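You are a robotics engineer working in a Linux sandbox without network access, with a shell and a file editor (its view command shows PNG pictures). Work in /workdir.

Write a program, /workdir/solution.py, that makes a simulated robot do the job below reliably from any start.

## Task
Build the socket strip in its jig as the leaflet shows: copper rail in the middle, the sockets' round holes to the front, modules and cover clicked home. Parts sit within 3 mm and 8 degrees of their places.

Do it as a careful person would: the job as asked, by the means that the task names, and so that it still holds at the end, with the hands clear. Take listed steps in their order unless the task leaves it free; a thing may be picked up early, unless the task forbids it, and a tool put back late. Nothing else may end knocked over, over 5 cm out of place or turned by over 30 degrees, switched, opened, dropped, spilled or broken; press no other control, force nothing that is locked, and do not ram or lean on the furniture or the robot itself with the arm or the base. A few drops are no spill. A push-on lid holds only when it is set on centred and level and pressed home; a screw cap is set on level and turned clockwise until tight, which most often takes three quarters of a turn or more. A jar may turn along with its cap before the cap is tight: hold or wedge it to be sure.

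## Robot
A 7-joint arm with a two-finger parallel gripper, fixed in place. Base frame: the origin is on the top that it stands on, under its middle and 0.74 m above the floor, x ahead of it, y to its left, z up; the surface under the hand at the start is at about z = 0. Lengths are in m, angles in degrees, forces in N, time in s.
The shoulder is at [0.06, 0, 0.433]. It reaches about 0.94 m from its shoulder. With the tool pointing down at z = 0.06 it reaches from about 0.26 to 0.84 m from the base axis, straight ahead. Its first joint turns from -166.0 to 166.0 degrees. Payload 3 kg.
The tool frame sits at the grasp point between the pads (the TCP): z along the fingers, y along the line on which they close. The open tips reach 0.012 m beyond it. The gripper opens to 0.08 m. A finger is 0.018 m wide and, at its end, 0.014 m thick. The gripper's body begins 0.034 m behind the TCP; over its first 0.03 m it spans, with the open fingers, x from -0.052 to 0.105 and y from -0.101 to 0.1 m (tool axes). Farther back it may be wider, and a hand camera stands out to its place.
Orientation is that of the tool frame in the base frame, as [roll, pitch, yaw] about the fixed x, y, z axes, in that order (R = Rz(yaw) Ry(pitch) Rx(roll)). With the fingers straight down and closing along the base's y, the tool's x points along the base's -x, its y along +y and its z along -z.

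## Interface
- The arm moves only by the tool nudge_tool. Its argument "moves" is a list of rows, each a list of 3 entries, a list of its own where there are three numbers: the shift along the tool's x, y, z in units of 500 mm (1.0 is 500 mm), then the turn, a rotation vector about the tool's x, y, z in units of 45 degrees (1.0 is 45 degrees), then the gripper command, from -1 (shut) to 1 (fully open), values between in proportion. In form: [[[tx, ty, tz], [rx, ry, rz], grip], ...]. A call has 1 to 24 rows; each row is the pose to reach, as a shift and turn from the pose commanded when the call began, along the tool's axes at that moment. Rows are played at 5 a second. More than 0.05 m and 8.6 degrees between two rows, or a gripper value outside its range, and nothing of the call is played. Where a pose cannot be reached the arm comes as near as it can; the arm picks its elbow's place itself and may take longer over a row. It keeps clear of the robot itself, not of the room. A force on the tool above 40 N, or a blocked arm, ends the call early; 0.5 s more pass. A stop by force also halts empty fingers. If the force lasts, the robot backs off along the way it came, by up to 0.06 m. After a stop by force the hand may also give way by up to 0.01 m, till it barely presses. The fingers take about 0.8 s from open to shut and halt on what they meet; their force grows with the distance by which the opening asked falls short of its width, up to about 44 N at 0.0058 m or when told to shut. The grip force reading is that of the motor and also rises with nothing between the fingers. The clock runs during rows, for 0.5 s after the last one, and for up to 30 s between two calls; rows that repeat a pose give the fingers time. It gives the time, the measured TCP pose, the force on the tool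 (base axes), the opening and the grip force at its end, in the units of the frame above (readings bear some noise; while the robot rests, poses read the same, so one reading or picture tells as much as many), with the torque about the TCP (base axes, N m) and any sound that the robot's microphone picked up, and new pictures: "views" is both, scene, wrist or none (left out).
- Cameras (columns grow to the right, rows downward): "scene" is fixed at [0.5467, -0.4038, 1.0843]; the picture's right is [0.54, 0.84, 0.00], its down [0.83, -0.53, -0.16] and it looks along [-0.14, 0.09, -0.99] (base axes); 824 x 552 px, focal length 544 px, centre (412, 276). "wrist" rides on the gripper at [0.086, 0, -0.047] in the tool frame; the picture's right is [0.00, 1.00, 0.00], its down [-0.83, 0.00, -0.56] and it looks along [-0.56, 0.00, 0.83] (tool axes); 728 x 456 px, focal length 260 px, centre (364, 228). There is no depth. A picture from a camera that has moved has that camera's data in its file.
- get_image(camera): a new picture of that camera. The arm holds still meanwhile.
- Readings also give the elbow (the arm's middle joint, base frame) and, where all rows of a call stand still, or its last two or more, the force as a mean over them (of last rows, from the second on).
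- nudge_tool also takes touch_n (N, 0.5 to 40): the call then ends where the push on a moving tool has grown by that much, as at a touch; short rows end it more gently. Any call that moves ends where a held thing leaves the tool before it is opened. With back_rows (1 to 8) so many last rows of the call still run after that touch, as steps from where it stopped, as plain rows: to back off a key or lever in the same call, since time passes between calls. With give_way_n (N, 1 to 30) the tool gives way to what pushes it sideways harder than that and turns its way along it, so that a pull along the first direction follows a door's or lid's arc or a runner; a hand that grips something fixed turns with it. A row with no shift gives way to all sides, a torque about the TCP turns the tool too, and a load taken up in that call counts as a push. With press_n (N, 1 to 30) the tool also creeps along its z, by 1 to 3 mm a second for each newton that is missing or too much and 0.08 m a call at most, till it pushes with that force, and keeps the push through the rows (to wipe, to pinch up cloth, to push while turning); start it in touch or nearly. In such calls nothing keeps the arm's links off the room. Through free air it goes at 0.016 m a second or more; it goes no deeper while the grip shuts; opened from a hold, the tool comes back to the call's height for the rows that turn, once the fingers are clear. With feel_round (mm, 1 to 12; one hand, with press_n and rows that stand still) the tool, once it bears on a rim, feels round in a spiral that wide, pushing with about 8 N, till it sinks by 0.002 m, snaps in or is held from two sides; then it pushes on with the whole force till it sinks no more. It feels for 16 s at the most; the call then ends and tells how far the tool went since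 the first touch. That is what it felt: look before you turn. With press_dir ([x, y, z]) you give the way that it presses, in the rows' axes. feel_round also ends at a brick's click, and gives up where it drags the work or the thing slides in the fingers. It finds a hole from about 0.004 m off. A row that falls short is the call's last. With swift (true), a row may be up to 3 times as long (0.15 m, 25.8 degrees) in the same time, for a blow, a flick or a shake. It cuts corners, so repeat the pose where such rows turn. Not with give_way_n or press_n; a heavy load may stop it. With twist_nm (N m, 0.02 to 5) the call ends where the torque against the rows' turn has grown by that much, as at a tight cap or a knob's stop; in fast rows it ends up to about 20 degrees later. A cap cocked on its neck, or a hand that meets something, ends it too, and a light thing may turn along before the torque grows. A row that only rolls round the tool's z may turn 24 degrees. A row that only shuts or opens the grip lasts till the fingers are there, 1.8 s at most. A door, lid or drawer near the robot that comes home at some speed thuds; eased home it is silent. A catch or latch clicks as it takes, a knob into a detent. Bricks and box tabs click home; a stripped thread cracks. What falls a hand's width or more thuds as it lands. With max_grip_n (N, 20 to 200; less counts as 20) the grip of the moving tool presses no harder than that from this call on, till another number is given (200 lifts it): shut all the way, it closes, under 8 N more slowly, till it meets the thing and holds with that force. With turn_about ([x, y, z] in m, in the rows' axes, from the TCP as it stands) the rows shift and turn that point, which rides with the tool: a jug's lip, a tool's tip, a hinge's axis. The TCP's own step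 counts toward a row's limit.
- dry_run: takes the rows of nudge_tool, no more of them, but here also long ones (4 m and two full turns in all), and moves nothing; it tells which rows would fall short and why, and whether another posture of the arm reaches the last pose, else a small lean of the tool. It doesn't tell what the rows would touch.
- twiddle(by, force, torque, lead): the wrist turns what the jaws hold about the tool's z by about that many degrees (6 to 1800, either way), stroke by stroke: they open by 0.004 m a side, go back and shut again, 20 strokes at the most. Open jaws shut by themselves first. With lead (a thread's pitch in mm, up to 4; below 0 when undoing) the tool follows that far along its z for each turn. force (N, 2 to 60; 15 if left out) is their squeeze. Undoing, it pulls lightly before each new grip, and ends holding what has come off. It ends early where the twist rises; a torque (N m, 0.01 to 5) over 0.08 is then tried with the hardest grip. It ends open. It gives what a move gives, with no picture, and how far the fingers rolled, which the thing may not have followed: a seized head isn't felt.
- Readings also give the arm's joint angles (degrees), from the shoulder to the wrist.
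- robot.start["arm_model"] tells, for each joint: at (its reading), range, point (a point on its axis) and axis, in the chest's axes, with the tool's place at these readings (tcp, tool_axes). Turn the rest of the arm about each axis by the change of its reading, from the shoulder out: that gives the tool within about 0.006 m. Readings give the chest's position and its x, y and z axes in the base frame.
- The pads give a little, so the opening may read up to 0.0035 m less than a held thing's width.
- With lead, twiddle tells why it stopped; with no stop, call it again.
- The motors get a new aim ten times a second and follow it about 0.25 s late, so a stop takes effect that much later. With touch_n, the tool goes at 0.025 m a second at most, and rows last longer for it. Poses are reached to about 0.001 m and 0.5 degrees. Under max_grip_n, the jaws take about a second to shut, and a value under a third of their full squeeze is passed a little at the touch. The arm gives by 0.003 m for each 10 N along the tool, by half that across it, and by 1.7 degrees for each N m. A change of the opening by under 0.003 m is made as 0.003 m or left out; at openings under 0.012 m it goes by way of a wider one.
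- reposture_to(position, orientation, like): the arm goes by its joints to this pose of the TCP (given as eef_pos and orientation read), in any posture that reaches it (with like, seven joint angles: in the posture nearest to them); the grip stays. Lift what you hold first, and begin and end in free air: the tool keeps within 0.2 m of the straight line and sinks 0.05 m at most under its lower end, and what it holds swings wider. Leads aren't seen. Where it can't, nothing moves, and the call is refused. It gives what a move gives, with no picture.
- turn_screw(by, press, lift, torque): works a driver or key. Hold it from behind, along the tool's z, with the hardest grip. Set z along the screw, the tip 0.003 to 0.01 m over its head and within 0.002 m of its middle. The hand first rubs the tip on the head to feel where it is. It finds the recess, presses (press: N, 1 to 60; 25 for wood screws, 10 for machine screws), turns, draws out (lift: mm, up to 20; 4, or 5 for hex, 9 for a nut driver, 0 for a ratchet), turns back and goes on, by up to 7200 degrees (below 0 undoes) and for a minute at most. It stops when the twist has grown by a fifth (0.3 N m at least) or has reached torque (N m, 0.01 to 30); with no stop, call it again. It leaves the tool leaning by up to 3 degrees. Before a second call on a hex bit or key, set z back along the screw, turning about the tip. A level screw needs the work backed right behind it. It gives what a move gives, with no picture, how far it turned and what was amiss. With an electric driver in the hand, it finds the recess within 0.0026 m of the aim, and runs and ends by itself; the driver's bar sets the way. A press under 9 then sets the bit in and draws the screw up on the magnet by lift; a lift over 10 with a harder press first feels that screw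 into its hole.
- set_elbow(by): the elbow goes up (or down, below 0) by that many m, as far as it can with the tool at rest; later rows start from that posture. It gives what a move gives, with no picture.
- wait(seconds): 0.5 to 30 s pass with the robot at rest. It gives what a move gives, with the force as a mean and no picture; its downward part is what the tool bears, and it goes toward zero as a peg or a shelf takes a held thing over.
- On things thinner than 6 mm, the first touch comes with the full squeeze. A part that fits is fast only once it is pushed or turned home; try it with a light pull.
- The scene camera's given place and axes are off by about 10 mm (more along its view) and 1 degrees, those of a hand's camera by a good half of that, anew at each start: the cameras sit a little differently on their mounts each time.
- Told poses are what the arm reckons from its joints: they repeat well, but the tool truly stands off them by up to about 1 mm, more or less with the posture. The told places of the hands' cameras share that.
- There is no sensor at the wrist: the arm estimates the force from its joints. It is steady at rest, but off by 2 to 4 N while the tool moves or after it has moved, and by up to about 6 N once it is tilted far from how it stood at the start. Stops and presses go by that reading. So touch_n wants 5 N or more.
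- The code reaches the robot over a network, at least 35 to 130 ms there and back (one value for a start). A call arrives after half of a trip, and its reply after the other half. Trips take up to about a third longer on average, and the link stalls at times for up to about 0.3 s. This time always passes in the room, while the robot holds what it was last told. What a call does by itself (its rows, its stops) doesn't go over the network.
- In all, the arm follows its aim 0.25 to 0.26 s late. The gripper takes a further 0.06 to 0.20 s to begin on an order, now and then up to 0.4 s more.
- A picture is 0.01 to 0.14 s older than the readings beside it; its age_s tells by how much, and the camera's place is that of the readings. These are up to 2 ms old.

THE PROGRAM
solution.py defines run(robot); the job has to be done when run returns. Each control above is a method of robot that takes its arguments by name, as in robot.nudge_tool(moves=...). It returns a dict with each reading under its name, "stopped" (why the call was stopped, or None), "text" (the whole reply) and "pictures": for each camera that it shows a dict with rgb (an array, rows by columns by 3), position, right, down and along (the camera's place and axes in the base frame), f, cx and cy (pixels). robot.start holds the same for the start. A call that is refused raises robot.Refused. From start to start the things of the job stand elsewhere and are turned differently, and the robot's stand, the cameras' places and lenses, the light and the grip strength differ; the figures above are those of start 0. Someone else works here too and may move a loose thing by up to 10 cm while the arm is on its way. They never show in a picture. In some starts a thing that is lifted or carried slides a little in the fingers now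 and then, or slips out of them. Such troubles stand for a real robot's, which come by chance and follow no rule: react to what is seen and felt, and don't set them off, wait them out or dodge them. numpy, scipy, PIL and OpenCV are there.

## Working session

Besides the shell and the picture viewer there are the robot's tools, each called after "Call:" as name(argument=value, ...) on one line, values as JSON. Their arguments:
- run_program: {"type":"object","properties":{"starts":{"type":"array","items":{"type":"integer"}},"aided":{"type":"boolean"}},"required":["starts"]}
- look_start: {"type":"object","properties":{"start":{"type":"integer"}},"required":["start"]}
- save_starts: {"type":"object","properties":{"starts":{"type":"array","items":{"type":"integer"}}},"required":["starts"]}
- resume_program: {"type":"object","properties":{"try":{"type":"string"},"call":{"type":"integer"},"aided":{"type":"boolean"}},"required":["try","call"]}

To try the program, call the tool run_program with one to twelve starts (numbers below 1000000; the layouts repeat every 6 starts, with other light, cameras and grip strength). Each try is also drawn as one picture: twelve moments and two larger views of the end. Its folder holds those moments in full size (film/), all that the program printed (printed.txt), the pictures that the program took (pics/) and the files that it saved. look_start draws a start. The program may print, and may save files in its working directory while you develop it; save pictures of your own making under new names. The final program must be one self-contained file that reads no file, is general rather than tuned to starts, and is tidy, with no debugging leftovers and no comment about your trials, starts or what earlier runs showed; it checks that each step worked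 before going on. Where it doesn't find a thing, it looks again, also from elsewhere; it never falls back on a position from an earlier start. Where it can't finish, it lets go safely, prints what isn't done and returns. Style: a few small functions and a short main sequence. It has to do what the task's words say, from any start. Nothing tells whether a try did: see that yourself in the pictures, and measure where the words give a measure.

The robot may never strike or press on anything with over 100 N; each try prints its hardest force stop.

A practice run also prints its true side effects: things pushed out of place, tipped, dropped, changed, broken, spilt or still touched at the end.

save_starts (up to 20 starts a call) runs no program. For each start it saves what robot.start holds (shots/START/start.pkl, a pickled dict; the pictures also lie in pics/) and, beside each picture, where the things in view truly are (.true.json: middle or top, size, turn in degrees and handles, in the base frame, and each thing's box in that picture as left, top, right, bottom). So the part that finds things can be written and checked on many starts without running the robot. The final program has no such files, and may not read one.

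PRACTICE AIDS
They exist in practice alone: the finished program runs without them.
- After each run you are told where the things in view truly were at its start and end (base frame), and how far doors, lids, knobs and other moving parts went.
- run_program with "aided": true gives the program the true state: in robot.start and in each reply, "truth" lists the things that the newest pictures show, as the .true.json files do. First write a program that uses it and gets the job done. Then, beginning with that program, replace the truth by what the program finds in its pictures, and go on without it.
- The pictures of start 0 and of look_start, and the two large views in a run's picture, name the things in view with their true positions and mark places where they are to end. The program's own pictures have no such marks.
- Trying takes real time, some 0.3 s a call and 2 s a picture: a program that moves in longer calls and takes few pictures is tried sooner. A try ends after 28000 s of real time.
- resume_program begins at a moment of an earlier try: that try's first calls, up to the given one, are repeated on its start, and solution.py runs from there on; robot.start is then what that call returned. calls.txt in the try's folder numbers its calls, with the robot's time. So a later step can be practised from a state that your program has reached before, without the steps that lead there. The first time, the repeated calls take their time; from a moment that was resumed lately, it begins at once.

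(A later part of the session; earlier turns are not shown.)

Call:
run_program(starts=[115,116,117,118,119,120,121,122,123,124,125,126], aided=true)

```text
start 115: the program ran to its end; ended at 658 s after 422 calls; force stops 0; side effects: none; picture: runs/059_start115/film.png
truly, at the start (base frame, m): bottom shell middle [0.3, -0.685, 0.007], turned 91.0 degrees; brass rail middle [0.08, -0.45, 0.013], turned 90.0 degrees; copper rail middle [0.05, -0.45, 0.013], turned 90.0 degrees; brass rail middle [0.11, -0.45, 0.013], turned 90.0 degrees; cord boot middle [0.133, -0.191, 0.014], turned 115.0 degrees; socket module middle [0.179, -0.705, 0.018], turned 91.0 degrees; socket module middle [0.201, -0.776, 0.018], turned 92.0 degrees; socket module middle [0.043, -0.643, 0.018], turned 67.0 degrees; socket module middle [0.112, -0.792, 0.018], turned 72.0 degrees; switch module middle [0.212, -0.14, 0.019], turned 114.0 degrees; breaker module middle [0.278, -0.236, 0.02], turned 60.0 degrees; charger module middle [-0.004, -0.37, 0.018], turned 107.0 degrees; surge module middle [0.03, -0.22, 0.018], turned 95.0 degrees; strip cover middle [0.343, -0.268, 0.016], turned 90.0 degrees
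truly, at the end (base frame, m): bottom shell middle [0.2, -0.442, 0.015], turned 90.0 degrees; cord boot middle [0.2, -0.616, 0.026], turned 89.0 degrees; socket module middle [0.2, -0.394, 0.03], turned 90.0 degrees; socket module middle [0.2, -0.44, 0.03], turned 90.0 degrees; socket module middle [0.2, -0.348, 0.03], turned 90.0 degrees; socket module middle [0.2, -0.486, 0.03], turned 90.0 degrees; switch module middle [0.2, -0.577, 0.031], turned 90.0 degrees; breaker module middle [0.2, -0.55, 0.032], turned 90.0 degrees; charger module middle [0.2, -0.303, 0.03], turned 90.0 degrees; surge module middle [0.2, -0.527, 0.03], turned 90.0 degrees; strip cover middle [0.2, -0.45, 0.032], turned 90.0 degrees; leaflet middle [-0.159, -0.505, 0.133], turned 87.0 degrees

start 116: the program ran to its end; ended at 635 s after 418 calls; force stops 0; side effects: none; picture: runs/059_start116/film.png
truly, at the start (base frame, m): bottom shell middle [0.176, -0.364, 0.007], turned 2.0 degrees; brass rail middle [0.4, -0.13, 0.013], turned 0.0 degrees; copper rail middle [0.4, -0.1, 0.013], turned 0.0 degrees; brass rail middle [0.4, -0.16, 0.013], turned 0.0 degrees; cord boot middle [0.754, -0.121, 0.014], turned -6.0 degrees; socket module middle [0.13, -0.247, 0.018], turned -6.0 degrees; socket module middle [0.04, -0.205, 0.018], turned 8.0 degrees; socket module middle [0.256, -0.1, 0.018], turned 31.0 degrees; socket module middle [0.145, -0.152, 0.018], turned -6.0 degrees; switch module middle [0.684, -0.141, 0.019], turned 24.0 degrees; breaker module middle [0.759, -0.294, 0.02], turned 18.0 degrees; charger module middle [0.543, -0.143, 0.018], turned -8.0 degrees; surge module middle [0.658, -0.206, 0.018], turned -10.0 degrees; strip cover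 middle [0.609, -0.356, 0.016], turned 0.0 degrees; leaflet middle [0.421, 0.053, 0.133], turned 1.0 degrees
truly, at the end (base frame, m): bottom shell middle [0.408, -0.25, 0.015], turned 0.0 degrees; cord boot middle [0.234, -0.25, 0.026], turned 0.0 degrees; socket module middle [0.365, -0.25, 0.03], turned 0.0 degrees; socket module middle [0.457, -0.25, 0.03], turned 0.0 degrees; socket module middle [0.41, -0.25, 0.03], turned 0.0 degrees; socket module middle [0.503, -0.25, 0.03], turned 0.0 degrees; switch module middle [0.273, -0.25, 0.031], turned 0.0 degrees; breaker module middle [0.3, -0.25, 0.032], turned 0.0 degrees; charger module middle [0.547, -0.25, 0.03], turned 0.0 degrees; surge module middle [0.323, -0.25, 0.03], turned 0.0 degrees; strip cover middle [0.4, -0.25, 0.032], turned 0.0 degrees; leaflet middle [0.421, 0.053, 0.133], turned 1.0 degrees
!   swing [-29.  31.   0. 133.   0.  16. -29.] [-48.  30.  -0. 142.  -1.   8. -48.] off 19.0 z87 t381 F[-0.6, 0.2, -0.2] w0.0 g29.7 stopped=the held thing left the tool; the commanded pose is now the measured one
socket: the fingers are empty

start 117: the program ran to its end; ended at 543 s after 384 calls; force stops 0; side effects: none; picture: runs/059_start117/film.png
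truly, at the start (base frame, m): bottom shell middle [0.299, -0.324, 0.007], turned 3.0 degrees; brass rail middle [0.45, -0.08, 0.013], turned 0.0 degrees; copper rail middle [0.45, -0.05, 0.013], turned 0.0 degrees; brass rail middle [0.45, -0.11, 0.013], turned 0.0 degrees; cord boot middle [0.753, -0.107, 0.014], turned -20.0 degrees; socket module middle [0.176, -0.239, 0.018], turned -9.0 degrees; socket module middle [0.057, -0.269, 0.018], turned 16.0 degrees; socket module middle [0.25, -0.034, 0.018], turned 13.0 degrees; socket module middle [0.185, -0.089, 0.018], turned 4.0 degrees; switch module middle [0.736, -0.212, 0.019], turned -3.0 degrees; breaker module middle [0.788, -0.229, 0.02], turned -24.0 degrees; charger module middle [0.585, -0.096, 0.018], turned 35.0 degrees; surge module middle [0.659, -0.109, 0.018], turned 14.0 degrees; strip cover middle [0.704, -0.315, 0.016], turned 4.0 degrees; leaflet middle [0.514, 0.086, 0.133], turned 1.0 degrees
truly, at the end (base frame, m): bottom shell middle [0.459, -0.2, 0.015], turned 0.0 degrees; cord boot middle [0.284, -0.199, 0.026], turned 0.0 degrees; socket module middle [0.461, -0.2, 0.03], turned 0.0 degrees; socket module middle [0.415, -0.2, 0.03], turned 0.0 degrees; socket module middle [0.507, -0.2, 0.03], turned 0.0 degrees; socket module middle [0.553, -0.2, 0.03], turned 0.0 degrees; switch module middle [0.324, -0.2, 0.031], turned 0.0 degrees; breaker module middle [0.351, -0.2, 0.032], turned 0.0 degrees; charger module middle [0.598, -0.2, 0.03], turned 0.0 degrees; surge module middle [0.374, -0.2, 0.03], turned -1.0 degrees; strip cover middle [0.45, -0.2, 0.032], turned 0.0 degrees; leaflet middle [0.514, 0.086, 0.133], turned 1.0 degrees

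start 118: the program ran to its end; ended at 615 s after 422 calls; force stops 0; side effects: none; picture: runs/059_start118/film.png
truly, at the start (base frame, m): bottom shell middle [0.27, -0.302, 0.007], turned -7.0 degrees; brass rail middle [0.45, -0.08, 0.013], turned 0.0 degrees; copper rail middle [0.45, -0.05, 0.013], turned 0.0 degrees; brass rail middle [0.45, -0.11, 0.013], turned 0.0 degrees; cord boot middle [0.792, -0.144, 0.014], turned -26.0 degrees; socket module middle [0.188, -0.172, 0.018], turned -6.0 degrees; socket module middle [0.062, -0.205, 0.018], turned 24.0 degrees; socket module middle [0.263, -0.073, 0.018], turned 0.0 degrees; socket module middle [0.192, -0.013, 0.018], turned 29.0 degrees; switch module middle [0.718, -0.191, 0.019], turned 8.0 degrees; breaker module middle [0.719, -0.134, 0.02], turned 15.0 degrees; charger module middle [0.659, -0.081, 0.018], turned -24.0 degrees; surge module middle [0.726, -0.069, 0.018], turned -30.0 degrees; strip cover middle [0.706, -0.313, 0.016], turned 8.0 degrees
truly, at the end (base frame, m): bottom shell middle [0.459, -0.2, 0.015], turned 0.0 degrees; cord boot middle [0.284, -0.2, 0.026], turned 0.0 degrees; socket module middle [0.461, -0.2, 0.03], turned 0.0 degrees; socket module middle [0.507, -0.2, 0.03], turned 0.0 degrees; socket module middle [0.415, -0.2, 0.03], turned 0.0 degrees; socket module middle [0.553, -0.2, 0.03], turned 0.0 degrees; switch module middle [0.324, -0.2, 0.031], turned 0.0 degrees; breaker module middle [0.351, -0.2, 0.032], turned 0.0 degrees; charger module middle [0.598, -0.2, 0.03], turned 0.0 degrees; surge module middle [0.374, -0.2, 0.03], turned 0.0 degrees; strip cover middle [0.45, -0.2, 0.032], turned 0.0 degrees; leaflet middle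 [0.494, 0.119, 0.133], turned -16.0 degrees
cover: the fingers are empty

start 119: the program ran to its end; ended at 618 s after 434 calls; force stops 0; side effects: none; picture: runs/059_start119/film.png
truly, at the start (base frame, m): bottom shell middle [0.247, -0.371, 0.007], turned 8.0 degrees; brass rail middle [0.4, -0.13, 0.013], turned 0.0 degrees; copper rail middle [0.4, -0.1, 0.013], turned 0.0 degrees; brass rail middle [0.4, -0.16, 0.013], turned 0.0 degrees; cord boot middle [0.704, -0.178, 0.014], turned 43.0 degrees; socket module middle [0.147, -0.232, 0.018], turned 31.0 degrees; socket module middle [0.01, -0.209, 0.018], turned -38.0 degrees; socket module middle [0.225, -0.058, 0.018], turned 7.0 degrees; socket module middle [0.209, -0.126, 0.018], turned 2.0 degrees; switch module middle [0.654, -0.3, 0.019], turned 3.0 degrees; breaker module middle [0.701, -0.245, 0.02], turned 8.0 degrees; charger module middle [0.619, -0.114, 0.018], turned 13.0 degrees; surge module middle [0.623, -0.198, 0.018], turned -3.0 degrees; strip cover middle [0.633, -0.378, 0.016], turned 5.0 degrees
truly, at the end (base frame, m): bottom shell middle [0.409, -0.25, 0.015], turned 0.0 degrees; cord boot middle [0.234, -0.251, 0.026], turned 0.0 degrees; socket module middle [0.365, -0.25, 0.03], turned 0.0 degrees; socket module middle [0.411, -0.25, 0.03], turned 0.0 degrees; socket module middle [0.503, -0.25, 0.03], turned 0.0 degrees; socket module middle [0.457, -0.25, 0.03], turned 0.0 degrees; switch module middle [0.274, -0.25, 0.031], turned 0.0 degrees; breaker module middle [0.301, -0.25, 0.032], turned 0.0 degrees; charger module middle [0.548, -0.25, 0.03], turned 0.0 degrees; surge module middle [0.324, -0.25, 0.03], turned 0.0 degrees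; strip cover middle [0.4, -0.25, 0.032], turned 0.0 degrees; leaflet middle [0.477, 0.042, 0.133], turned 1.0 degrees
!   refused it found no way there; nothing moved [-32.  19.   0. 142.  -0.  19. -32.]
!   refused it found no way there; nothing moved [ -65.   32.    5.  164.  -73.   -1. -157.]
!   refused it found no way there; nothing moved [ -91.   32.   22.  165.  -58.    8. -199.]

start 120: the program ran to its end; ended at 532 s after 374 calls; force stops 0; side effects: none; picture: runs/059_start120/film.png
truly, at the start (base frame, m): bottom shell middle [0.293, -0.338, 0.007], turned -3.0 degrees; brass rail middle [0.452, -0.079, 0.013], turned 0.0 degrees; copper rail middle [0.45, -0.05, 0.013], turned 0.0 degrees; brass rail middle [0.44, -0.109, 0.013], turned 0.0 degrees; cord boot middle [0.761, -0.024, 0.014], turned 35.0 degrees; socket module middle [0.2, -0.252, 0.018], turned 13.0 degrees; socket module middle [0.05, -0.295, 0.018], turned -15.0 degrees; socket module middle [0.263, -0.102, 0.018], turned -14.0 degrees; socket module middle [0.117, -0.185, 0.018], turned 15.0 degrees; switch module middle [0.701, -0.204, 0.019], turned 0.0 degrees; breaker module middle [0.801, -0.166, 0.02], turned -24.0 degrees; charger module middle [0.561, -0.002, 0.018], turned 4.0 degrees; surge module middle [0.731, -0.147, 0.018], turned -11.0 degrees; strip cover middle [0.695, -0.313, 0.016], turned 6.0 degrees; leaflet middle [0.543, 0.142, 0.133], turned 1.0 degrees
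truly, at the end (base frame, m): bottom shell middle [0.459, -0.2, 0.015], turned 0.0 degrees; cord boot middle [0.285, -0.2, 0.026], turned 0.0 degrees; socket module middle [0.461, -0.2, 0.03], turned 0.0 degrees; socket module middle [0.415, -0.2, 0.03], turned 0.0 degrees; socket module middle [0.507, -0.2, 0.03], turned 0.0 degrees; socket module middle [0.553, -0.201, 0.03], turned 0.0 degrees; switch module middle [0.324, -0.2, 0.031], turned 0.0 degrees; breaker module middle [0.351, -0.2, 0.032], turned 0.0 degrees; charger module middle [0.598, -0.201, 0.03], turned 0.0 degrees; surge module middle [0.374, -0.2, 0.03], turned 0.0 degrees; strip cover middle [0.45, -0.2, 0.032], turned 0.0 degrees; leaflet middle [0.543, 0.142, 0.133], turned 1.0 degrees

start 121: the program ran to its end; ended at 632 s after 417 calls; force stops 0; side effects: none; picture: runs/059_start121/film.png
truly, at the start (base frame, m): bottom shell middle [0.3, -0.685, 0.007], turned 91.0 degrees; brass rail middle [0.08, -0.45, 0.013], turned 90.0 degrees; copper rail middle [0.05, -0.45, 0.013], turned 90.0 degrees; brass rail middle [0.11, -0.45, 0.013], turned 90.0 degrees; cord boot middle [0.133, -0.191, 0.014], turned 115.0 degrees; socket module middle [0.179, -0.705, 0.018], turned 91.0 degrees; socket module middle [0.201, -0.776, 0.018], turned 92.0 degrees; socket module middle [0.043, -0.643, 0.018], turned 67.0 degrees; socket module middle [0.112, -0.792, 0.018], turned 72.0 degrees; switch module middle [0.212, -0.14, 0.019], turned 114.0 degrees; breaker module middle [0.278, -0.236, 0.02], turned 60.0 degrees; charger module middle [-0.004, -0.37, 0.018], turned 107.0 degrees; surge module middle [0.03, -0.22, 0.018], turned 95.0 degrees; strip cover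 middle [0.343, -0.268, 0.016], turned 90.0 degrees
truly, at the end (base frame, m): bottom shell middle [0.2, -0.442, 0.015], turned 90.0 degrees; cord boot middle [0.2, -0.617, 0.026], turned 90.0 degrees; socket module middle [0.2, -0.394, 0.03], turned 90.0 degrees; socket module middle [0.2, -0.44, 0.03], turned 90.0 degrees; socket module middle [0.2, -0.348, 0.03], turned 90.0 degrees; socket module middle [0.2, -0.486, 0.03], turned 90.0 degrees; switch module middle [0.2, -0.577, 0.031], turned 90.0 degrees; breaker module middle [0.2, -0.55, 0.032], turned 90.0 degrees; charger module middle [0.2, -0.303, 0.03], turned 90.0 degrees; surge module middle [0.2, -0.527, 0.03], turned 90.0 degrees; strip cover middle [0.2, -0.45, 0.032], turned 90.0 degrees; leaflet middle [-0.159, -0.505, 0.133], turned 87.0 degrees

start 122: the program ran to its end; ended at 581 s after 393 calls; force stops 0; side effects: none; picture: runs/059_start122/film.png
truly, at the start (base frame, m): bottom shell middle [0.176, -0.364, 0.007], turned 2.0 degrees; brass rail middle [0.4, -0.13, 0.013], turned 0.0 degrees; copper rail middle [0.4, -0.1, 0.013], turned 0.0 degrees; brass rail middle [0.4, -0.16, 0.013], turned 0.0 degrees; cord boot middle [0.754, -0.121, 0.014], turned -6.0 degrees; socket module middle [0.13, -0.247, 0.018], turned -6.0 degrees; socket module middle [0.04, -0.205, 0.018], turned 8.0 degrees; socket module middle [0.256, -0.1, 0.018], turned 31.0 degrees; socket module middle [0.145, -0.152, 0.018], turned -6.0 degrees; switch module middle [0.684, -0.141, 0.019], turned 24.0 degrees; breaker module middle [0.759, -0.294, 0.02], turned 18.0 degrees; charger module middle [0.543, -0.143, 0.018], turned -8.0 degrees; surge module middle [0.658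, -0.206, 0.018], turned -10.0 degrees; strip cover middle [0.609, -0.356, 0.016], turned 0.0 degrees
truly, at the end (base frame, m): bottom shell middle [0.409, -0.25, 0.015], turned 0.0 degrees; cord boot middle [0.235, -0.25, 0.026], turned 0.0 degrees; socket module middle [0.366, -0.25, 0.03], turned 0.0 degrees; socket module middle [0.458, -0.25, 0.03], turned 0.0 degrees; socket module middle [0.411, -0.25, 0.03], turned 0.0 degrees; socket module middle [0.504, -0.25, 0.03], turned 0.0 degrees; switch module middle [0.274, -0.25, 0.031], turned 0.0 degrees; breaker module middle [0.301, -0.25, 0.032], turned 0.0 degrees; charger module middle [0.548, -0.25, 0.03], turned 0.0 degrees; surge module middle [0.324, -0.25, 0.03], turned 0.0 degrees; strip cover middle [0.401, -0.25, 0.032], turned 0.0 degrees; leaflet middle [0.421, 0.053, 0.133], turned 1.0 degrees

start 123: the program ran to its end; ended at 762 s after 435 calls; force stops 0; side effects: none; picture: runs/059_start123/film.png
truly, at the start (base frame, m): bottom shell middle [0.299, -0.324, 0.007], turned 3.0 degrees; brass rail middle [0.45, -0.08, 0.013], turned 0.0 degrees; copper rail middle [0.45, -0.05, 0.013], turned 0.0 degrees; brass rail middle [0.45, -0.11, 0.013], turned 0.0 degrees; cord boot middle [0.753, -0.107, 0.014], turned -20.0 degrees; socket module middle [0.176, -0.239, 0.018], turned -9.0 degrees; socket module middle [0.057, -0.269, 0.018], turned 16.0 degrees; socket module middle [0.25, -0.034, 0.018], turned 12.0 degrees; socket module middle [0.185, -0.089, 0.018], turned 4.0 degrees; switch module middle [0.736, -0.212, 0.019], turned -3.0 degrees; breaker module middle [0.788, -0.23, 0.02], turned -24.0 degrees; charger module middle [0.584, -0.097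, 0.018], turned 35.0 degrees; surge module middle [0.659, -0.11, 0.018], turned 14.0 degrees; strip cover middle [0.704, -0.315, 0.016], turned 4.0 degrees
truly, at the end (base frame, m): bottom shell middle [0.459, -0.2, 0.015], turned 0.0 degrees; cord boot middle [0.284, -0.199, 0.026], turned 0.0 degrees; socket module middle [0.461, -0.2, 0.03], turned 0.0 degrees; socket module middle [0.415, -0.2, 0.03], turned 0.0 degrees; socket module middle [0.554, -0.2, 0.03], turned 0.0 degrees; socket module middle [0.508, -0.2, 0.03], turned 0.0 degrees; switch module middle [0.324, -0.2, 0.031], turned 0.0 degrees; breaker module middle [0.351, -0.2, 0.032], turned -1.0 degrees; charger module middle [0.598, -0.2, 0.03], turned 0.0 degrees; surge module middle [0.374, -0.2, 0.03], turned 0.0 degrees; strip cover middle [0.451, -0.2, 0.032], turned 0.0 degrees; leaflet middle [0.514, 0.086, 0.133], turned 1.0 degrees
socket: the fingers are empty

start 124: the program ran to its end; ended at 576 s after 410 calls; force stops 0; side effects: none; picture: runs/059_start124/film.png
truly, at the start (base frame, m): bottom shell middle [0.27, -0.303, 0.007], turned -7.0 degrees; brass rail middle [0.45, -0.08, 0.013], turned 0.0 degrees; copper rail middle [0.45, -0.05, 0.013], turned 0.0 degrees; brass rail middle [0.45, -0.11, 0.013], turned 0.0 degrees; cord boot middle [0.792, -0.145, 0.014], turned -26.0 degrees; socket module middle [0.188, -0.172, 0.018], turned -6.0 degrees; socket module middle [0.062, -0.205, 0.018], turned 24.0 degrees; socket module middle [0.263, -0.073, 0.018], turned 0.0 degrees; socket module middle [0.192, -0.013, 0.018], turned 29.0 degrees; switch module middle [0.718, -0.191, 0.019], turned 8.0 degrees; breaker module middle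 [0.719, -0.135, 0.02], turned 15.0 degrees; charger module middle [0.659, -0.081, 0.018], turned -24.0 degrees; surge module middle [0.726, -0.069, 0.018], turned -30.0 degrees; strip cover middle [0.706, -0.313, 0.016], turned 8.0 degrees; leaflet middle [0.494, 0.119, 0.133], turned -16.0 degrees
truly, at the end (base frame, m): bottom shell middle [0.458, -0.2, 0.015], turned 0.0 degrees; cord boot middle [0.284, -0.199, 0.026], turned -1.0 degrees; socket module middle [0.46, -0.2, 0.03], turned 0.0 degrees; socket module middle [0.507, -0.2, 0.03], turned 0.0 degrees; socket module middle [0.415, -0.2, 0.03], turned 0.0 degrees; socket module middle [0.553, -0.2, 0.03], turned 0.0 degrees; switch module middle [0.323, -0.2, 0.031], turned 0.0 degrees; breaker module middle [0.35, -0.2, 0.032], turned 0.0 degrees; charger module middle [0.597, -0.2, 0.03], turned 0.0 degrees; surge module middle [0.373, -0.2, 0.03], turned 0.0 degrees; strip cover middle [0.45, -0.2, 0.032], turned 0.0 degrees; leaflet middle [0.494, 0.119, 0.133], turned -16.0 degrees
brass: it didn't go in

start 125: the program ran to its end; ended at 581 s after 416 calls; force stops 0; side effects: none; picture: runs/059_start125/film.png
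truly, at the start (base frame, m): bottom shell middle [0.247, -0.371, 0.007], turned 8.0 degrees; brass rail middle [0.4, -0.13, 0.013], turned 0.0 degrees; copper rail middle [0.4, -0.1, 0.013], turned 0.0 degrees; brass rail middle [0.4, -0.16, 0.013], turned 0.0 degrees; cord boot middle [0.704, -0.178, 0.014], turned 43.0 degrees; socket module middle [0.147, -0.232, 0.018], turned 31.0 degrees; socket module middle [0.01, -0.209, 0.018], turned -38.0 degrees; socket module middle [0.225, -0.058, 0.018], turned 7.0 degrees; socket module middle [0.209, -0.126, 0.018], turned 2.0 degrees; switch module middle [0.654, -0.3, 0.019], turned 2.0 degrees; breaker module middle [0.701, -0.245, 0.02], turned 8.0 degrees; charger module middle [0.619, -0.114, 0.018], turned 13.0 degrees; surge module middle [0.623, -0.199, 0.018], turned -3.0 degrees; strip cover middle [0.633, -0.378, 0.016], turned 5.0 degrees; leaflet middle [0.477, 0.041, 0.133], turned 1.0 degrees
truly, at the end (base frame, m): bottom shell middle [0.409, -0.25, 0.015], turned 0.0 degrees; cord boot middle [0.235, -0.251, 0.026], turned 0.0 degrees; socket module middle [0.365, -0.25, 0.03], turned 0.0 degrees; socket module middle [0.411, -0.25, 0.03], turned 0.0 degrees; socket module middle [0.503, -0.25, 0.03], turned 0.0 degrees; socket module middle [0.457, -0.25, 0.03], turned 0.0 degrees; switch module middle [0.274, -0.251, 0.031], turned 0.0 degrees; breaker module middle [0.301, -0.25, 0.032], turned 0.0 degrees; charger module middle [0.548, -0.25, 0.03], turned 0.0 degrees; surge module middle [0.324, -0.25, 0.03], turned 0.0 degrees; strip cover middle [0.4, -0.25, 0.032], turned 0.0 degrees; leaflet middle [0.477, 0.041, 0.133], turned 1.0 degrees
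!   refused it found no way there; nothing moved [ -92.   32.   22.  165.  -60.    9. -197.]
!   refused it found no way there; nothing moved [ -80.   33.   13.  166.  -69.    2. -185.]
!   refused it found no way there; nothing moved [ -92.   32.   22.  165.  -58.    8. -199.]

start 126: the program ran to its end; ended at 551 s after 386 calls; force stops 0; side effects: none; picture: runs/059_start126/film.png
truly, at the start (base frame, m): bottom shell middle [0.293, -0.337, 0.007], turned -3.0 degrees; brass rail middle [0.452, -0.079, 0.013], turned 0.0 degrees; copper rail middle [0.45, -0.05, 0.013], turned 0.0 degrees; brass rail middle [0.44, -0.109, 0.013], turned 0.0 degrees; cord boot middle [0.761, -0.023, 0.014], turned 35.0 degrees; socket module middle [0.2, -0.252, 0.018], turned 13.0 degrees; socket module middle [0.05, -0.295, 0.018], turned -15.0 degrees; socket module middle [0.263, -0.102, 0.018], turned -14.0 degrees; socket module middle [0.117, -0.185, 0.018], turned 15.0 degrees; switch module middle [0.701, -0.204, 0.019], turned 0.0 degrees; breaker module middle [0.801, -0.166, 0.02], turned -24.0 degrees; charger module middle [0.561, -0.002, 0.018], turned 4.0 degrees; surge module middle [0.731, -0.147, 0.018], turned -11.0 degrees; strip cover middle [0.696, -0.313, 0.016], turned 6.0 degrees; leaflet middle [0.543, 0.142, 0.133], turned 1.0 degrees
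truly, at the end (base frame, m): bottom shell middle [0.459, -0.2, 0.015], turned 0.0 degrees; cord boot middle [0.285, -0.2, 0.026], turned 0.0 degrees; socket module middle [0.461, -0.2, 0.03], turned 0.0 degrees; socket module middle [0.415, -0.2, 0.03], turned 0.0 degrees; socket module middle [0.508, -0.2, 0.03], turned 0.0 degrees; socket module middle [0.553, -0.2, 0.03], turned 0.0 degrees; switch module middle [0.324, -0.2, 0.031], turned 1.0 degrees; breaker module middle [0.351, -0.2, 0.032], turned 0.0 degrees; charger module middle [0.598, -0.2, 0.03], turned 0.0 degrees; surge module middle [0.374, -0.2, 0.03], turned 0.0 degrees; strip cover middle [0.451, -0.2, 0.032], turned 0.0 degrees; leaflet middle [0.543, 0.142, 0.133], turned 1.0 degrees
```

```bash
cd /workdir && diff -r src /tmp/src_059 && cat dev/mk.sh && dev/mk.sh && wc solution.py && python -c "import ast;ast.parse(open('solution.py').read())" && grep -n "open(\|pickle\|truth\|imwrite\|\.save\|import " solution.py
```

```text
#!/bin/bash
cd /workdir; cat src/[a-g]_*.py "$@" > solution.py; python -m py_compile solution.py
 1489  9838 77388 solution.py
9:import contextlib
10:import functools
11:import heapq
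12:import itertools
14:import cv2
15:import numpy as np
16:from scipy.optimize import least_squares
17:from scipy.spatial.transform import Rotation
```

```bash
cd /workdir && sed -n 1,420p solution.py
```

```text
"""Builds the socket strip in its jig, in the leaflet's order.

Everything is found by fitting edge models of the kit to pictures of the wrist camera, which is first calibrated
on the jig. Each part is measured again just before it is gripped and once more in the hand, is pushed home until
it snaps, and is checked in its seat. Parts that have been moved or have slipped out are looked for anew; where
the fingers can't get at them, they are first dragged or raked into the open.
Poses are 4 x 4 matrices, in m; angles are in degrees.
"""
import contextlib
import functools
import heapq
import itertools

import cv2
import numpy as np
from scipy.optimize import least_squares
from scipy.spatial.transform import Rotation

MM = 0.001


# ---------------------------------------------------------------- poses

def shift(x=0.0, y=0.0, z=0.0):
    pose = np.eye(4)
    pose[:3, 3] = x, y, z
    return pose


def turn(x=0.0, y=0.0, z=0.0):
    """The pose of a rotation vector, in degrees."""
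    pose = np.eye(4)
    pose[:3, :3] = cv2.Rodrigues(np.radians([x, y, z]))[0]
    return pose


def turn_of(pose):
    return Rotation.from_matrix(pose[:3, :3]).as_rotvec(degrees=True)


def yaw_of(pose):
    return np.degrees(np.arctan2(pose[1, 0], pose[0, 0]))


def inverse(pose):
    return np.linalg.inv(pose)


def apply(pose, points):
    return np.asarray(points) @ pose[:3, :3].T + pose[:3, 3]


def unit(vectors):
    return vectors / (np.linalg.norm(vectors, axis=-1, keepdims=True) + 1e-12)


DOWN = turn(x=180)


# ---------------------------------------------------------------- shapes, in mm

def box(x0, x1, y0, y1, z0, z1):
    return np.sort([[x0, y0, z0], [x1, y1, z1]], axis=0).astype(float)


def block(length, width, z0, z1, x=0.0, y=0.0):
    return box(x - length / 2, x + length / 2, y - width / 2, y + width / 2, z0, z1)


def outline(length, width, z, x=0.0, y=0.0, bright=0):
    """The four edges of a level rectangle. bright: 1 if it is lighter than its
    surroundings, -1 if darker, 0 if that depends on the light."""
    corners = [(x + a * length / 2, y + b * width / 2, z) for a, b in ((-1, -1), (1, -1), (1, 1), (-1, 1))]
    return [(corners[i - 1], corners[i], bright) for i in range(4)]


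def ring(radius, z, x=0.0, y=0.0, bright=0):
    angles = np.linspace(0, 2 * np.pi, 13)
    corners = np.c_[x + radius * np.cos(angles), y + radius * np.sin(angles), np.full(13, z)]
    return [(a, b, bright) for a, b in zip(corners, corners[1:])]


def wires(solid, floor=True):
    """The edges of a box; those of its floor can be left out."""
    (x, y, _), (length, width, _) = solid.mean(axis=0), solid[1] - solid[0]
    top, bottom = (outline(length, width, z, x, y) for z in solid[::-1, 2])
    return top + [(a[0], b[0], 0) for a, b in zip(top, bottom)] + (bottom if floor else [])


def corners_of(solid):
    return np.array(list(itertools.product(*solid.T)))


def hidden(points, eye, solids, pose):
    """Which points lie behind one of the boxes as seen from the eye."""
    start = apply(inverse(pose), points)[:, None]
    ray = apply(inverse(pose), eye) - start + 1e-12
    near, far = np.sort([(solids[:, 0] + 0.3 * MM - start) / ray, (solids[:, 1] - 0.3 * MM - start) / ray], axis=0)
    return (np.maximum(near.max(axis=2), 0) < np.minimum(far.min(axis=2), 1)).any(axis=1)


class Shape:
    """Boxes that fill space and hide things, and points along the edges that a camera sees.
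    A line on a round surface comes with that surface's normal: it is an edge only when seen from the side."""

    def __init__(self, solids, edges):
        self.solids = np.array(solids) * MM
        self.bounds = np.array([self.solids[:, 0].min(axis=0), self.solids[:, 1].max(axis=0)])
        rows = []
        for start, end, bright, *normal in edges:
            run = np.subtract(end, start)
            count = int(np.clip(np.linalg.norm(run) / 2, 1, 40))
            rows += [np.r_[(start + run * (i + 0.5) / count) * MM, unit(run), normal or [0, 0, 0], bright]
                     for i in range(count)]
        self.points, self.tangents, self.normals, bright = np.split(np.array(rows), [3, 6, 9], axis=1)
        self.bright = bright[:, 0]

    def shows(self, eye, pose):
        """Which edge points show from the eye."""
        eye = apply(inverse(pose), eye)
        sideways = np.abs((unit(eye - self.points) * self.normals).sum(axis=1)) < 0.26
        return sideways & ~hidden(self.points, eye, self.solids, np.eye(4))

    def lowest(self, pose):
        return min(apply(pose, corners_of(solid))[:, 2].min() for solid in self.solids)

    def resting(self, pose):
        """A pose, raised or lowered until the shape's lowest corner is on the table."""
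        return shift(z=-self.lowest(pose)) @ pose


def gap(solids, pose, others):
    """A lower bound on the distance from some boxes to other (boxes, pose); below 0 where they overlap."""
    least = np.inf
    for boxes, frame in others:
        relative = inverse(pose) @ frame
        theirs = relative[:3, :3].T
        axes = unit(np.vstack([np.eye(3), theirs, np.cross(np.eye(3)[:, None], theirs).reshape(9, 3) + 1e-6])).T
        apart = np.abs((apply(relative, boxes.mean(axis=1)) - solids.mean(axis=1)[:, None]) @ axes)
        extents = (np.ptp(solids, axis=1) @ np.abs(axes))[:, None] + np.ptp(boxes, axis=1) @ np.abs(theirs @ axes)
        least = min(least, (apart - extents / 2).max(axis=2).min())
    return least


# ---------------------------------------------------------------- the kit, in mm; each origin is under the middle

SIDES = (-1, 1)
RAILS, FLAT = ("copper", "brass"), "flat rail"
BAYS = (-35.5, 10.5, 56.5, 102.5)  # the sockets' places along the shell
CLIPS = (-93.4, -69, -23, 23, 69, 93.4)  # the clips' places along a rail
POCKETS = {  # place along the shell, length and width
    "boot": (-153, 18, 22), "switch": (-126.5, 22, 30), "breaker": (-99.5, 20, 28),
    "surge": (-76.5, 14, 38), "charger": (147.5, 23, 38),
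}


def jig_shape():
    """The origin is on top of the plate. Each guide is chamfered towards the shell."""
    guides = [(block(40, 10.2, 0, 4, 135 * a, 34.8 * b), block(40, 8.4, 4, 7, 135 * a, 35.7 * b))
              for a in SIDES for b in SIDES]
    guides += [(block(10.2, 14.2, 0, 4, 173.8, 19.8 * b), block(8.4, 14.2, 4, 7, 174.7, 19.8 * b)) for b in SIDES]
    stop = block(10.2, 54, 0, 4, -173.8), block(8.4, 54, 4, 7, -174.7)
    edges = outline(398.5, 93, 0)
    for foot, top in guides + [stop]:
        edges += wires(foot)[8:] + wires(top)[:4]
    bolts = [block(8, 8, 0, 3, 189.5 * a, 38 * b) for a in SIDES for b in SIDES]
    return Shape([*stop, block(398.5, 93, -8, 0), *itertools.chain(*guides), *bolts], edges)


def shell_shape():
    solids = [block(336, 58, 0, 3), block(17, 22, 0, 4, 176.5)]
    edges = outline(335.7, 58, 7.8) + outline(17, 22.2, 4, 176.5)[1:] + outline(328, 46.5, 12.3, bright=-1)[1::2]
    edges += outline(328, 44, 7.8, bright=-1)[::2]
    for side in SIDES:
        solids += [box(-168, 168, 23.3 * side, 29 * side, 0, 8), box(-165, 165, 23.3 * side, 26 * side, 0, 13),
                   block(4, 58, 0, 8, 166 * side)]
        for x in (-62, 129):
            solids += [block(5.2, 7.2, 0, 11, x, 7.5 * side)]
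            edges += outline(5.2, 7.2, 11, x, 7.5 * side, 1)[::2] + outline(5.2, 9.9, 9.5, x, 7.5 * side, 1)[1::2]
        for x in np.arange(-58.5, 126, 46):
            edges += outline(3.3, 4, 11.9, x, 21.5 * side, 1)[::2]
    for x, length, width in POCKETS.values():
        edges += outline(length + 4.75, width + 4.75, 10, x, 0, 1) + outline(length + 0.55, width + 0.55, 9, x, 0, -1)
        solids += [wall for side in SIDES for wall in (block(length + 4, 2, 0, 9, x, side * (width / 2 + 1.3)),
                                                       block(2, width + 4, 0, 9, x + side * (length / 2 + 1.3)))]
    return Shape(solids, edges)


def cover_shape():
    body = block(335, 57.4, 0, 30)
    windows = [(-126.5, 15, 23.8), (-99.5, 11, 11), (-76.5, 6.3, 6.3), (147.5, 19.4, 32.4)]
    windows += [(x, 38.4, 38.2) for x in BAYS]
    return Shape([body], wires(body) + [e for x, *size in windows for e in outline(*size, 31, x, 0, -1)])


def rail_shape():
    edges = outline(195, 1.2, 13)[1::2] + outline(195, 4.4, 0.6)[1::2]
    for x, side in itertools.product(CLIPS, SIDES):
        corners = [(x + dx, 2.2 * side, z) for dx, z in ((-4, 1), (-4, 12.6), (4, 12.6), (4, 1))]
        edges += [(a, b, 0) for a, b in zip(corners, corners[1:])]
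    return Shape([block(195, 1.2, 0, 13)], edges)


def flat_rail_shape():
    """A rail on its side, its foot towards +y."""
    edges = [((-97.5, 6.5, z), (97.5, 6.5, z), 0) for z in (0, 4.4)]
    edges += [((a + 4, y, z), (b - 4, y, z), 0) for a, b in zip(CLIPS, CLIPS[1:])
              for y, z in ((-6.15, 2.8), (5.3, 4.4))]
    for x in CLIPS:
        corners = [(x + dx, y, 4.4) for dx, y in ((-4, 5.3), (-4, -6.65), (4, -6.65), (4, 5.3))]
        edges += [(a, b, 0) for a, b in zip(corners, corners[1:])]
    return Shape([block(195, 12.4, 0, 2.8)], edges)


def rack_shape():
    bars = [box(57 * a, 67 * a, y0, y1, 6, 12) for a in SIDES for y0, y1 in ((-27, -3), (3, 27), (-39, -33), (33, 39))]
    return Shape([*bars, block(180, 84, 0, 6)], outline(179.7, 83.7, 5.8) + [e for bar in bars for e in wires(bar)])


def module_shape(length, width, height, cap, marks):
    body = block(length, width, 0, height)
    return Shape([body, cap], wires(body) + marks)


def socket_shape():
    """A tunnel for the rails runs through its foot."""
    body, tunnel = block(43.7, 45.6, 0, 31.5), wires(block(43.7, 40.2, 0, 14))
    edges = wires(body, floor=False) + outline(43.7, 45.6, 0)[1::2] + tunnel[:8] + tunnel[9::2]
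    edges += outline(35.7, 35.6, 35.6) + ring(2.75, 35.8, 0, -7.85, -1)
    edges += [edge for side in SIDES for edge in outline(2.1, 7.9, 35.8, 6.3 * side, 4.5, -1)]
    return Shape([body, block(35.7, 35.7, 31, 35.6)], edges)


def boot_shape(length=17.5, width=21.3, tip=-35):
    """It is soft, and takes another shape between the pads."""
    normals = [np.array([0, np.cos(angle), np.sin(angle)]) for angle in np.linspace(0, 2 * np.pi, 13)]
    root, mouth = (np.multiply(normals, [0, width / 21.3, 1]) * radius + (x, 0, 16.5)
                   for x, radius in ((-9, 7.4), (tip, 4.7)))
    tail = [(start, end, 0, *normal) for start, end, normal in zip(root[1:], mouth[1:], normals[1:])]
    rim = [(a, b, 0) for a, b in zip(mouth, mouth[1:])]
    return module_shape(length, width, 27.6, block(25, width / 3, 13, 20, -21.5), tail + rim)


SHAPES = {
    "jig": jig_shape(), "rack": rack_shape(), "shell": shell_shape(), "cover": cover_shape(),
    "copper": rail_shape(), "brass": rail_shape(), FLAT: flat_rail_shape(),
    "leaflet": Shape([box(-210, 210, 0, 100, -6, 0), box(-210, 210, 100, 300, -6, 0)], outline(420, 300, 0, 0, 150, 1)),
    "charger": module_shape(22.6, 37.3, 31.7, block(17.7, 30, 31, 35.5),
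                            outline(17.7, 30, 35.6)
                            + outline(12.3, 5, 35.7, 0, -8, -1) + outline(12.3, 5, 35.7, 0, 8, -1)),
    "surge": module_shape(13.7, 37.5, 30.7, block(4, 4, 30, 35), ring(2.55, 34.8, bright=1)),
    "switch": module_shape(21.4, 29.3, 31.5, block(14.5, 23.3, 31, 38.2),
                           outline(14.5, 23.3, 38.2) + outline(14.5, 23.3, 31.7)),
    "breaker": module_shape(19.8, 27.7, 30.8, block(8.5, 8.5, 30, 38.5),
                            ring(5, 38.3, bright=-1) + ring(5, 30.8, bright=-1)),
    "socket": socket_shape(), "boot": boot_shape(),
}
RESTS = {  # how things stand whose origin isn't on the table
    "jig": shift(z=8 * MM), "leaflet": shift(z=5.3 * MM) @ turn(x=60), **dict.fromkeys(RAILS, shift(z=6 * MM)),
}
GREY, BLACK, RED = (0, 180, 0, 0.25, 0.6, 9), (0, 180, 0, 0.5, 0, 0.65), (0, 13, 0.5, 1, 0.3, 9)
PAINTS = {  # hue and its tolerance, least and most saturation, least and most brightness against the picture's median
    "rack": BLACK, "shell": GREY, "cover": GREY, "leaflet": GREY, "boot": BLACK,
    "socket": (216, 22, 0.35, 1, 0.2, 9), "charger": (23, 10, 0.55, 1, 0.3, 9), "breaker": (46, 12, 0.58, 1, 0.3, 9),
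    "surge": (125, 22, 0.38, 1, 0.2, 9), "switch": RED, "jig": RED,
    "copper": (15, 15, 0.45, 1, 0.3, 9), "brass": (46, 12, 0.5, 1, 0.3, 9),
}
MODULES = ("socket", *POCKETS)
WITH_BUTTON = ("switch", "breaker")
LIES = [np.eye(4), turn(y=90), turn(x=90), turn(x=-90), turn(y=-90), turn(x=180)]  # upright, on a side, upside down
TUMBLES = [*LIES[:4], LIES[5], turn(y=-27)]  # also propped up at one end
TWO_WAY = ("rack", "charger", "surge", "switch", "breaker", *RAILS)  # the same after half a turn
TWINS = {  # other poses in which a thing looks nearly the same
    "socket": [turn(z=yaw) for yaw in (90, 180, 270)], **dict.fromkeys(("shell", "cover", "boot", FLAT), [turn(z=180)]),
}
STAND = MM * np.array([  # what the arm itself stands on: a round foot, a plate, and the arm's base
    *[block(220 * np.cos(angle), 220 * np.sin(angle + np.pi / 12), 0, 67) for angle in np.arange(6) * np.pi / 12],
    box(-198, 148, -132, 216, 67, 103), box(-55, 102, -112, 0, 103, 150), box(-45, 102, -95, 0, 150, 215),
    box(-15, 132, -72, 72, 103, 520),
])
GRIP_HEIGHTS = {"shell": 14, "copper": 20.5, "brass": 20.5, "socket": 30, "charger": 28, "surge": 28, "switch": 28,
                "breaker": 28, "boot": 26, "cover": 28, FLAT: 12.6}
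STEPS = [  # the leaflet's order, with each part's place in the shell (the shell's own is in the jig)
    ("shell", 0, 0, 0), ("copper", 33.5, 0, 4), ("brass", 33.5, 15, 4), ("brass", 33.5, -15, 4),
    *[("socket", x, 0, 4) for x in BAYS],
    *[(kind, POCKETS[kind][0], 0, 4) for kind in ("charger", "surge", "switch", "breaker", "boot")], ("cover", 0, 0, 8),
]


# ---------------------------------------------------------------- pictures and pose fitting

CAMERA = shift(0.086, 0, -0.047) @ turn(y=-34.23) @ turn(z=90)  # in the tool's frame
OPPONENT = np.float32([[1 / 3, 1 / 3, 1 / 3], [0.8, -0.8, 0], [0.4, 0.4, -0.8]])


def nudged(pose, change):
    """A pose changed along and about its own axes (mm and degrees)."""
    return pose @ shift(*change[:3] * MM) @ turn(*change[3:])


def fingers(opening, tips=13):
    """The boxes that the two fingers fill, in the tool's frame."""
    gape = opening / 2 / MM
    sections = (10, 0, 15, -9, tips), (12, 1, 22, -22, -9), (13, 1, 30, -60, -22)
    return MM * np.array([box(-half, half, side * (gape + inner), side * (gape + outer), z0, z1)
                          for side in SIDES for half, inner, outer, z0, z1 in sections])


class View:
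    """A picture of the wrist camera. mount is the correction of the camera's told pose."""

    def __init__(self, picture, opening, mount):
        self.rgb = picture["rgb"].astype(np.float32)
        self.colour = cv2.GaussianBlur(self.rgb @ OPPONENT.T, (0, 0), 0.6)
        self.focal, self.centre = picture["f"], np.array([picture["cx"], picture["cy"]]) - 0.5
        self.told = shift(*picture["position"])
        axes = np.transpose([picture[axis] for axis in ("right", "down", "along")])
        self.told[:3, :3] = Rotation.from_matrix(axes).as_matrix()
        self.tool = self.told @ inverse(CAMERA)
        self.opening, self.mount = opening, mount

    @property
    def camera(self):
        return nudged(self.told, self.mount)

    def project(self, points):
        local = apply(inverse(self.camera), points)
        return local[..., :2] / np.maximum(local[..., 2:], 1e-3) * self.focal + self.centre

    def on_level(self, pixels, z):
        """The points at height z that these pixels show."""
        camera, flat = self.camera, (np.asarray(pixels) - self.centre) / self.focal
        rays = flat @ camera[:3, :2].T + camera[:3, 2]
        return camera[:3, 3] + rays * (z - camera[2, 3]) / np.minimum(rays[..., 2:], -1e-3)

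    def sees(self, points, things=(), margin=4):
        """Which points are in the picture, and not behind the fingers or one of the things."""
        pixels = self.project(points)
        seen = ((pixels > margin) & (pixels < 2 * self.centre - margin)).all(axis=1)
        for solids, pose in [(fingers(self.opening), self.tool), *things]:
            if seen.any():
                seen[seen] = ~hidden(points[seen], self.camera[:3, 3], solids, pose)
        return seen

    def edges(self, points, tangents, bright, reach):
        """Looks for an edge within reach pixels of each point. Gives the edges' places,
        their normals, and weights from 0 to 1 that grow with the contrast."""
        pixels = self.project(points)
        along = unit(self.project(points + tangents * 1e-4) - pixels)
        normals = along[:, ::-1] * [1, -1]
        steps = np.arange(-reach - 1, reach + 1.25, 0.5)
        line = pixels[:, None] + normals[:, None] * steps[:, None]
        profile = sum(cv2.remap(self.colour, np.float32(line + along[:, None] * side), None, cv2.INTER_CUBIC,
                                borderMode=cv2.BORDER_REPLICATE) for side in (-1.2, 0, 1.2)) / 3
        slope = profile[:, 2:] - profile[:, :-2]
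        strength = np.linalg.norm(slope, axis=2)
        strength = np.where(bright[:, None] * slope[..., 0] < 0, 0, strength)
        before, middle, after = strength[:, :-2], strength[:, 1:-1], strength[:, 2:]
        peaks = (middle >= before) & (middle > after)
        best = np.argmax(peaks * np.sqrt(middle) / (1 + (steps[2:-2] / reach) ** 2), axis=1)
        before, middle, after, peak = (a[np.arange(len(best)), best] for a in (before, middle, after, peaks))
        offset = steps[2:-2][best] + 0.25 * peak * (before - after) / np.minimum(before + after - 2 * middle, -1e-6)
        return pixels + normals * offset[:, None], normals, peak * middle ** 2 / (middle ** 2 + 6 ** 2)


def edge_matches(shape, pose, views, things, reach):
    """For each view that shows a shape: the view, the points that it shows, and the edges found near them."""
    points, tangents, matches = apply(pose, shape.points), shape.tangents @ pose[:3, :3].T, []
    for view in views:
        seen = view.sees(points, things) & shape.shows(view.camera[:3, 3], pose)
        if seen.any():
            edges = view.edges(points[seen], tangents[seen], shape.bright[seen], reach)
            matches.append((view, shape.points[seen], *edges))
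    return matches


def robust_step(misses, change, spread, contrast, reach):
    """A least squares step that discounts far misses and keeps the whole change within its expected spread."""
    base, step = misses(change), np.zeros(len(spread))
    slopes = np.array([(misses(change + probe) - base) / 0.01 for probe in np.eye(len(spread)) * 0.01]).T
    for scale in (reach, reach / 2, reach / 3, reach / 3):
        weights = contrast / (1 + ((base + slopes @ step) / scale) ** 2) / reach ** 2
        step = -np.linalg.solve(slopes.T * weights @ slopes + np.diag(spread ** -2),
                                slopes.T * weights @ base + change / spread ** 2)
    return step


def fit(shape, pose, views, freedom, things=(), reaches=(6, 4, 2.5, 1.5, 1.5), axes=None, calibrate=False):
    """Moves a shape's edges onto those in the views. freedom is the expected error of the pose (3 x mm,
    3 x degrees) along and about the given axes; things are the (boxes, pose) that may hide it. With calibrate,
    the camera's mount is corrected too. Gives the pose and the share of its edges that were found."""
    spread = np.r_[freedom, [8, 8, 8, 1, 1, 1] if calibrate else []] + 1e-6
    frame = shift(*pose[:3, 3]) if axes is None else axes
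    change, mount, local = np.zeros(len(spread)), views[0].mount.copy(), inverse(frame) @ pose

    def misses(change):
        if calibrate:
            views[0].mount[:] = mount + change[6:]
        moved = nudged(frame, change[:6]) @ local
        return np.concatenate([((view.project(apply(moved, points)) - places) * normals).sum(axis=1)
                               for view, points, places, normals, _ in matches])

    for reach in reaches:
        matches = edge_matches(shape, nudged(frame, change[:6]) @ local, views, things, reach)
        if sum(len(match[1]) for match in matches) < 12:
            return pose, 0.0
        contrast = np.concatenate([match[4] for match in matches])
        change = change + robust_step(misses, change, spread, contrast, reach)
        share = np.mean(contrast * np.exp(-misses(change) ** 2))
    return nudged(frame, change[:6]) @ local, share


# ---------------------------------------------------------------- finding things

ON_TABLE, ANYHOW = (8, 8, 0, 0, 0, 4), (8, 8, 4, 2, 2, 4)  # freedoms for fit


def blurred(image, sigma):
    return cv2.GaussianBlur(np.float32(image), (0, 0), sigma)
```

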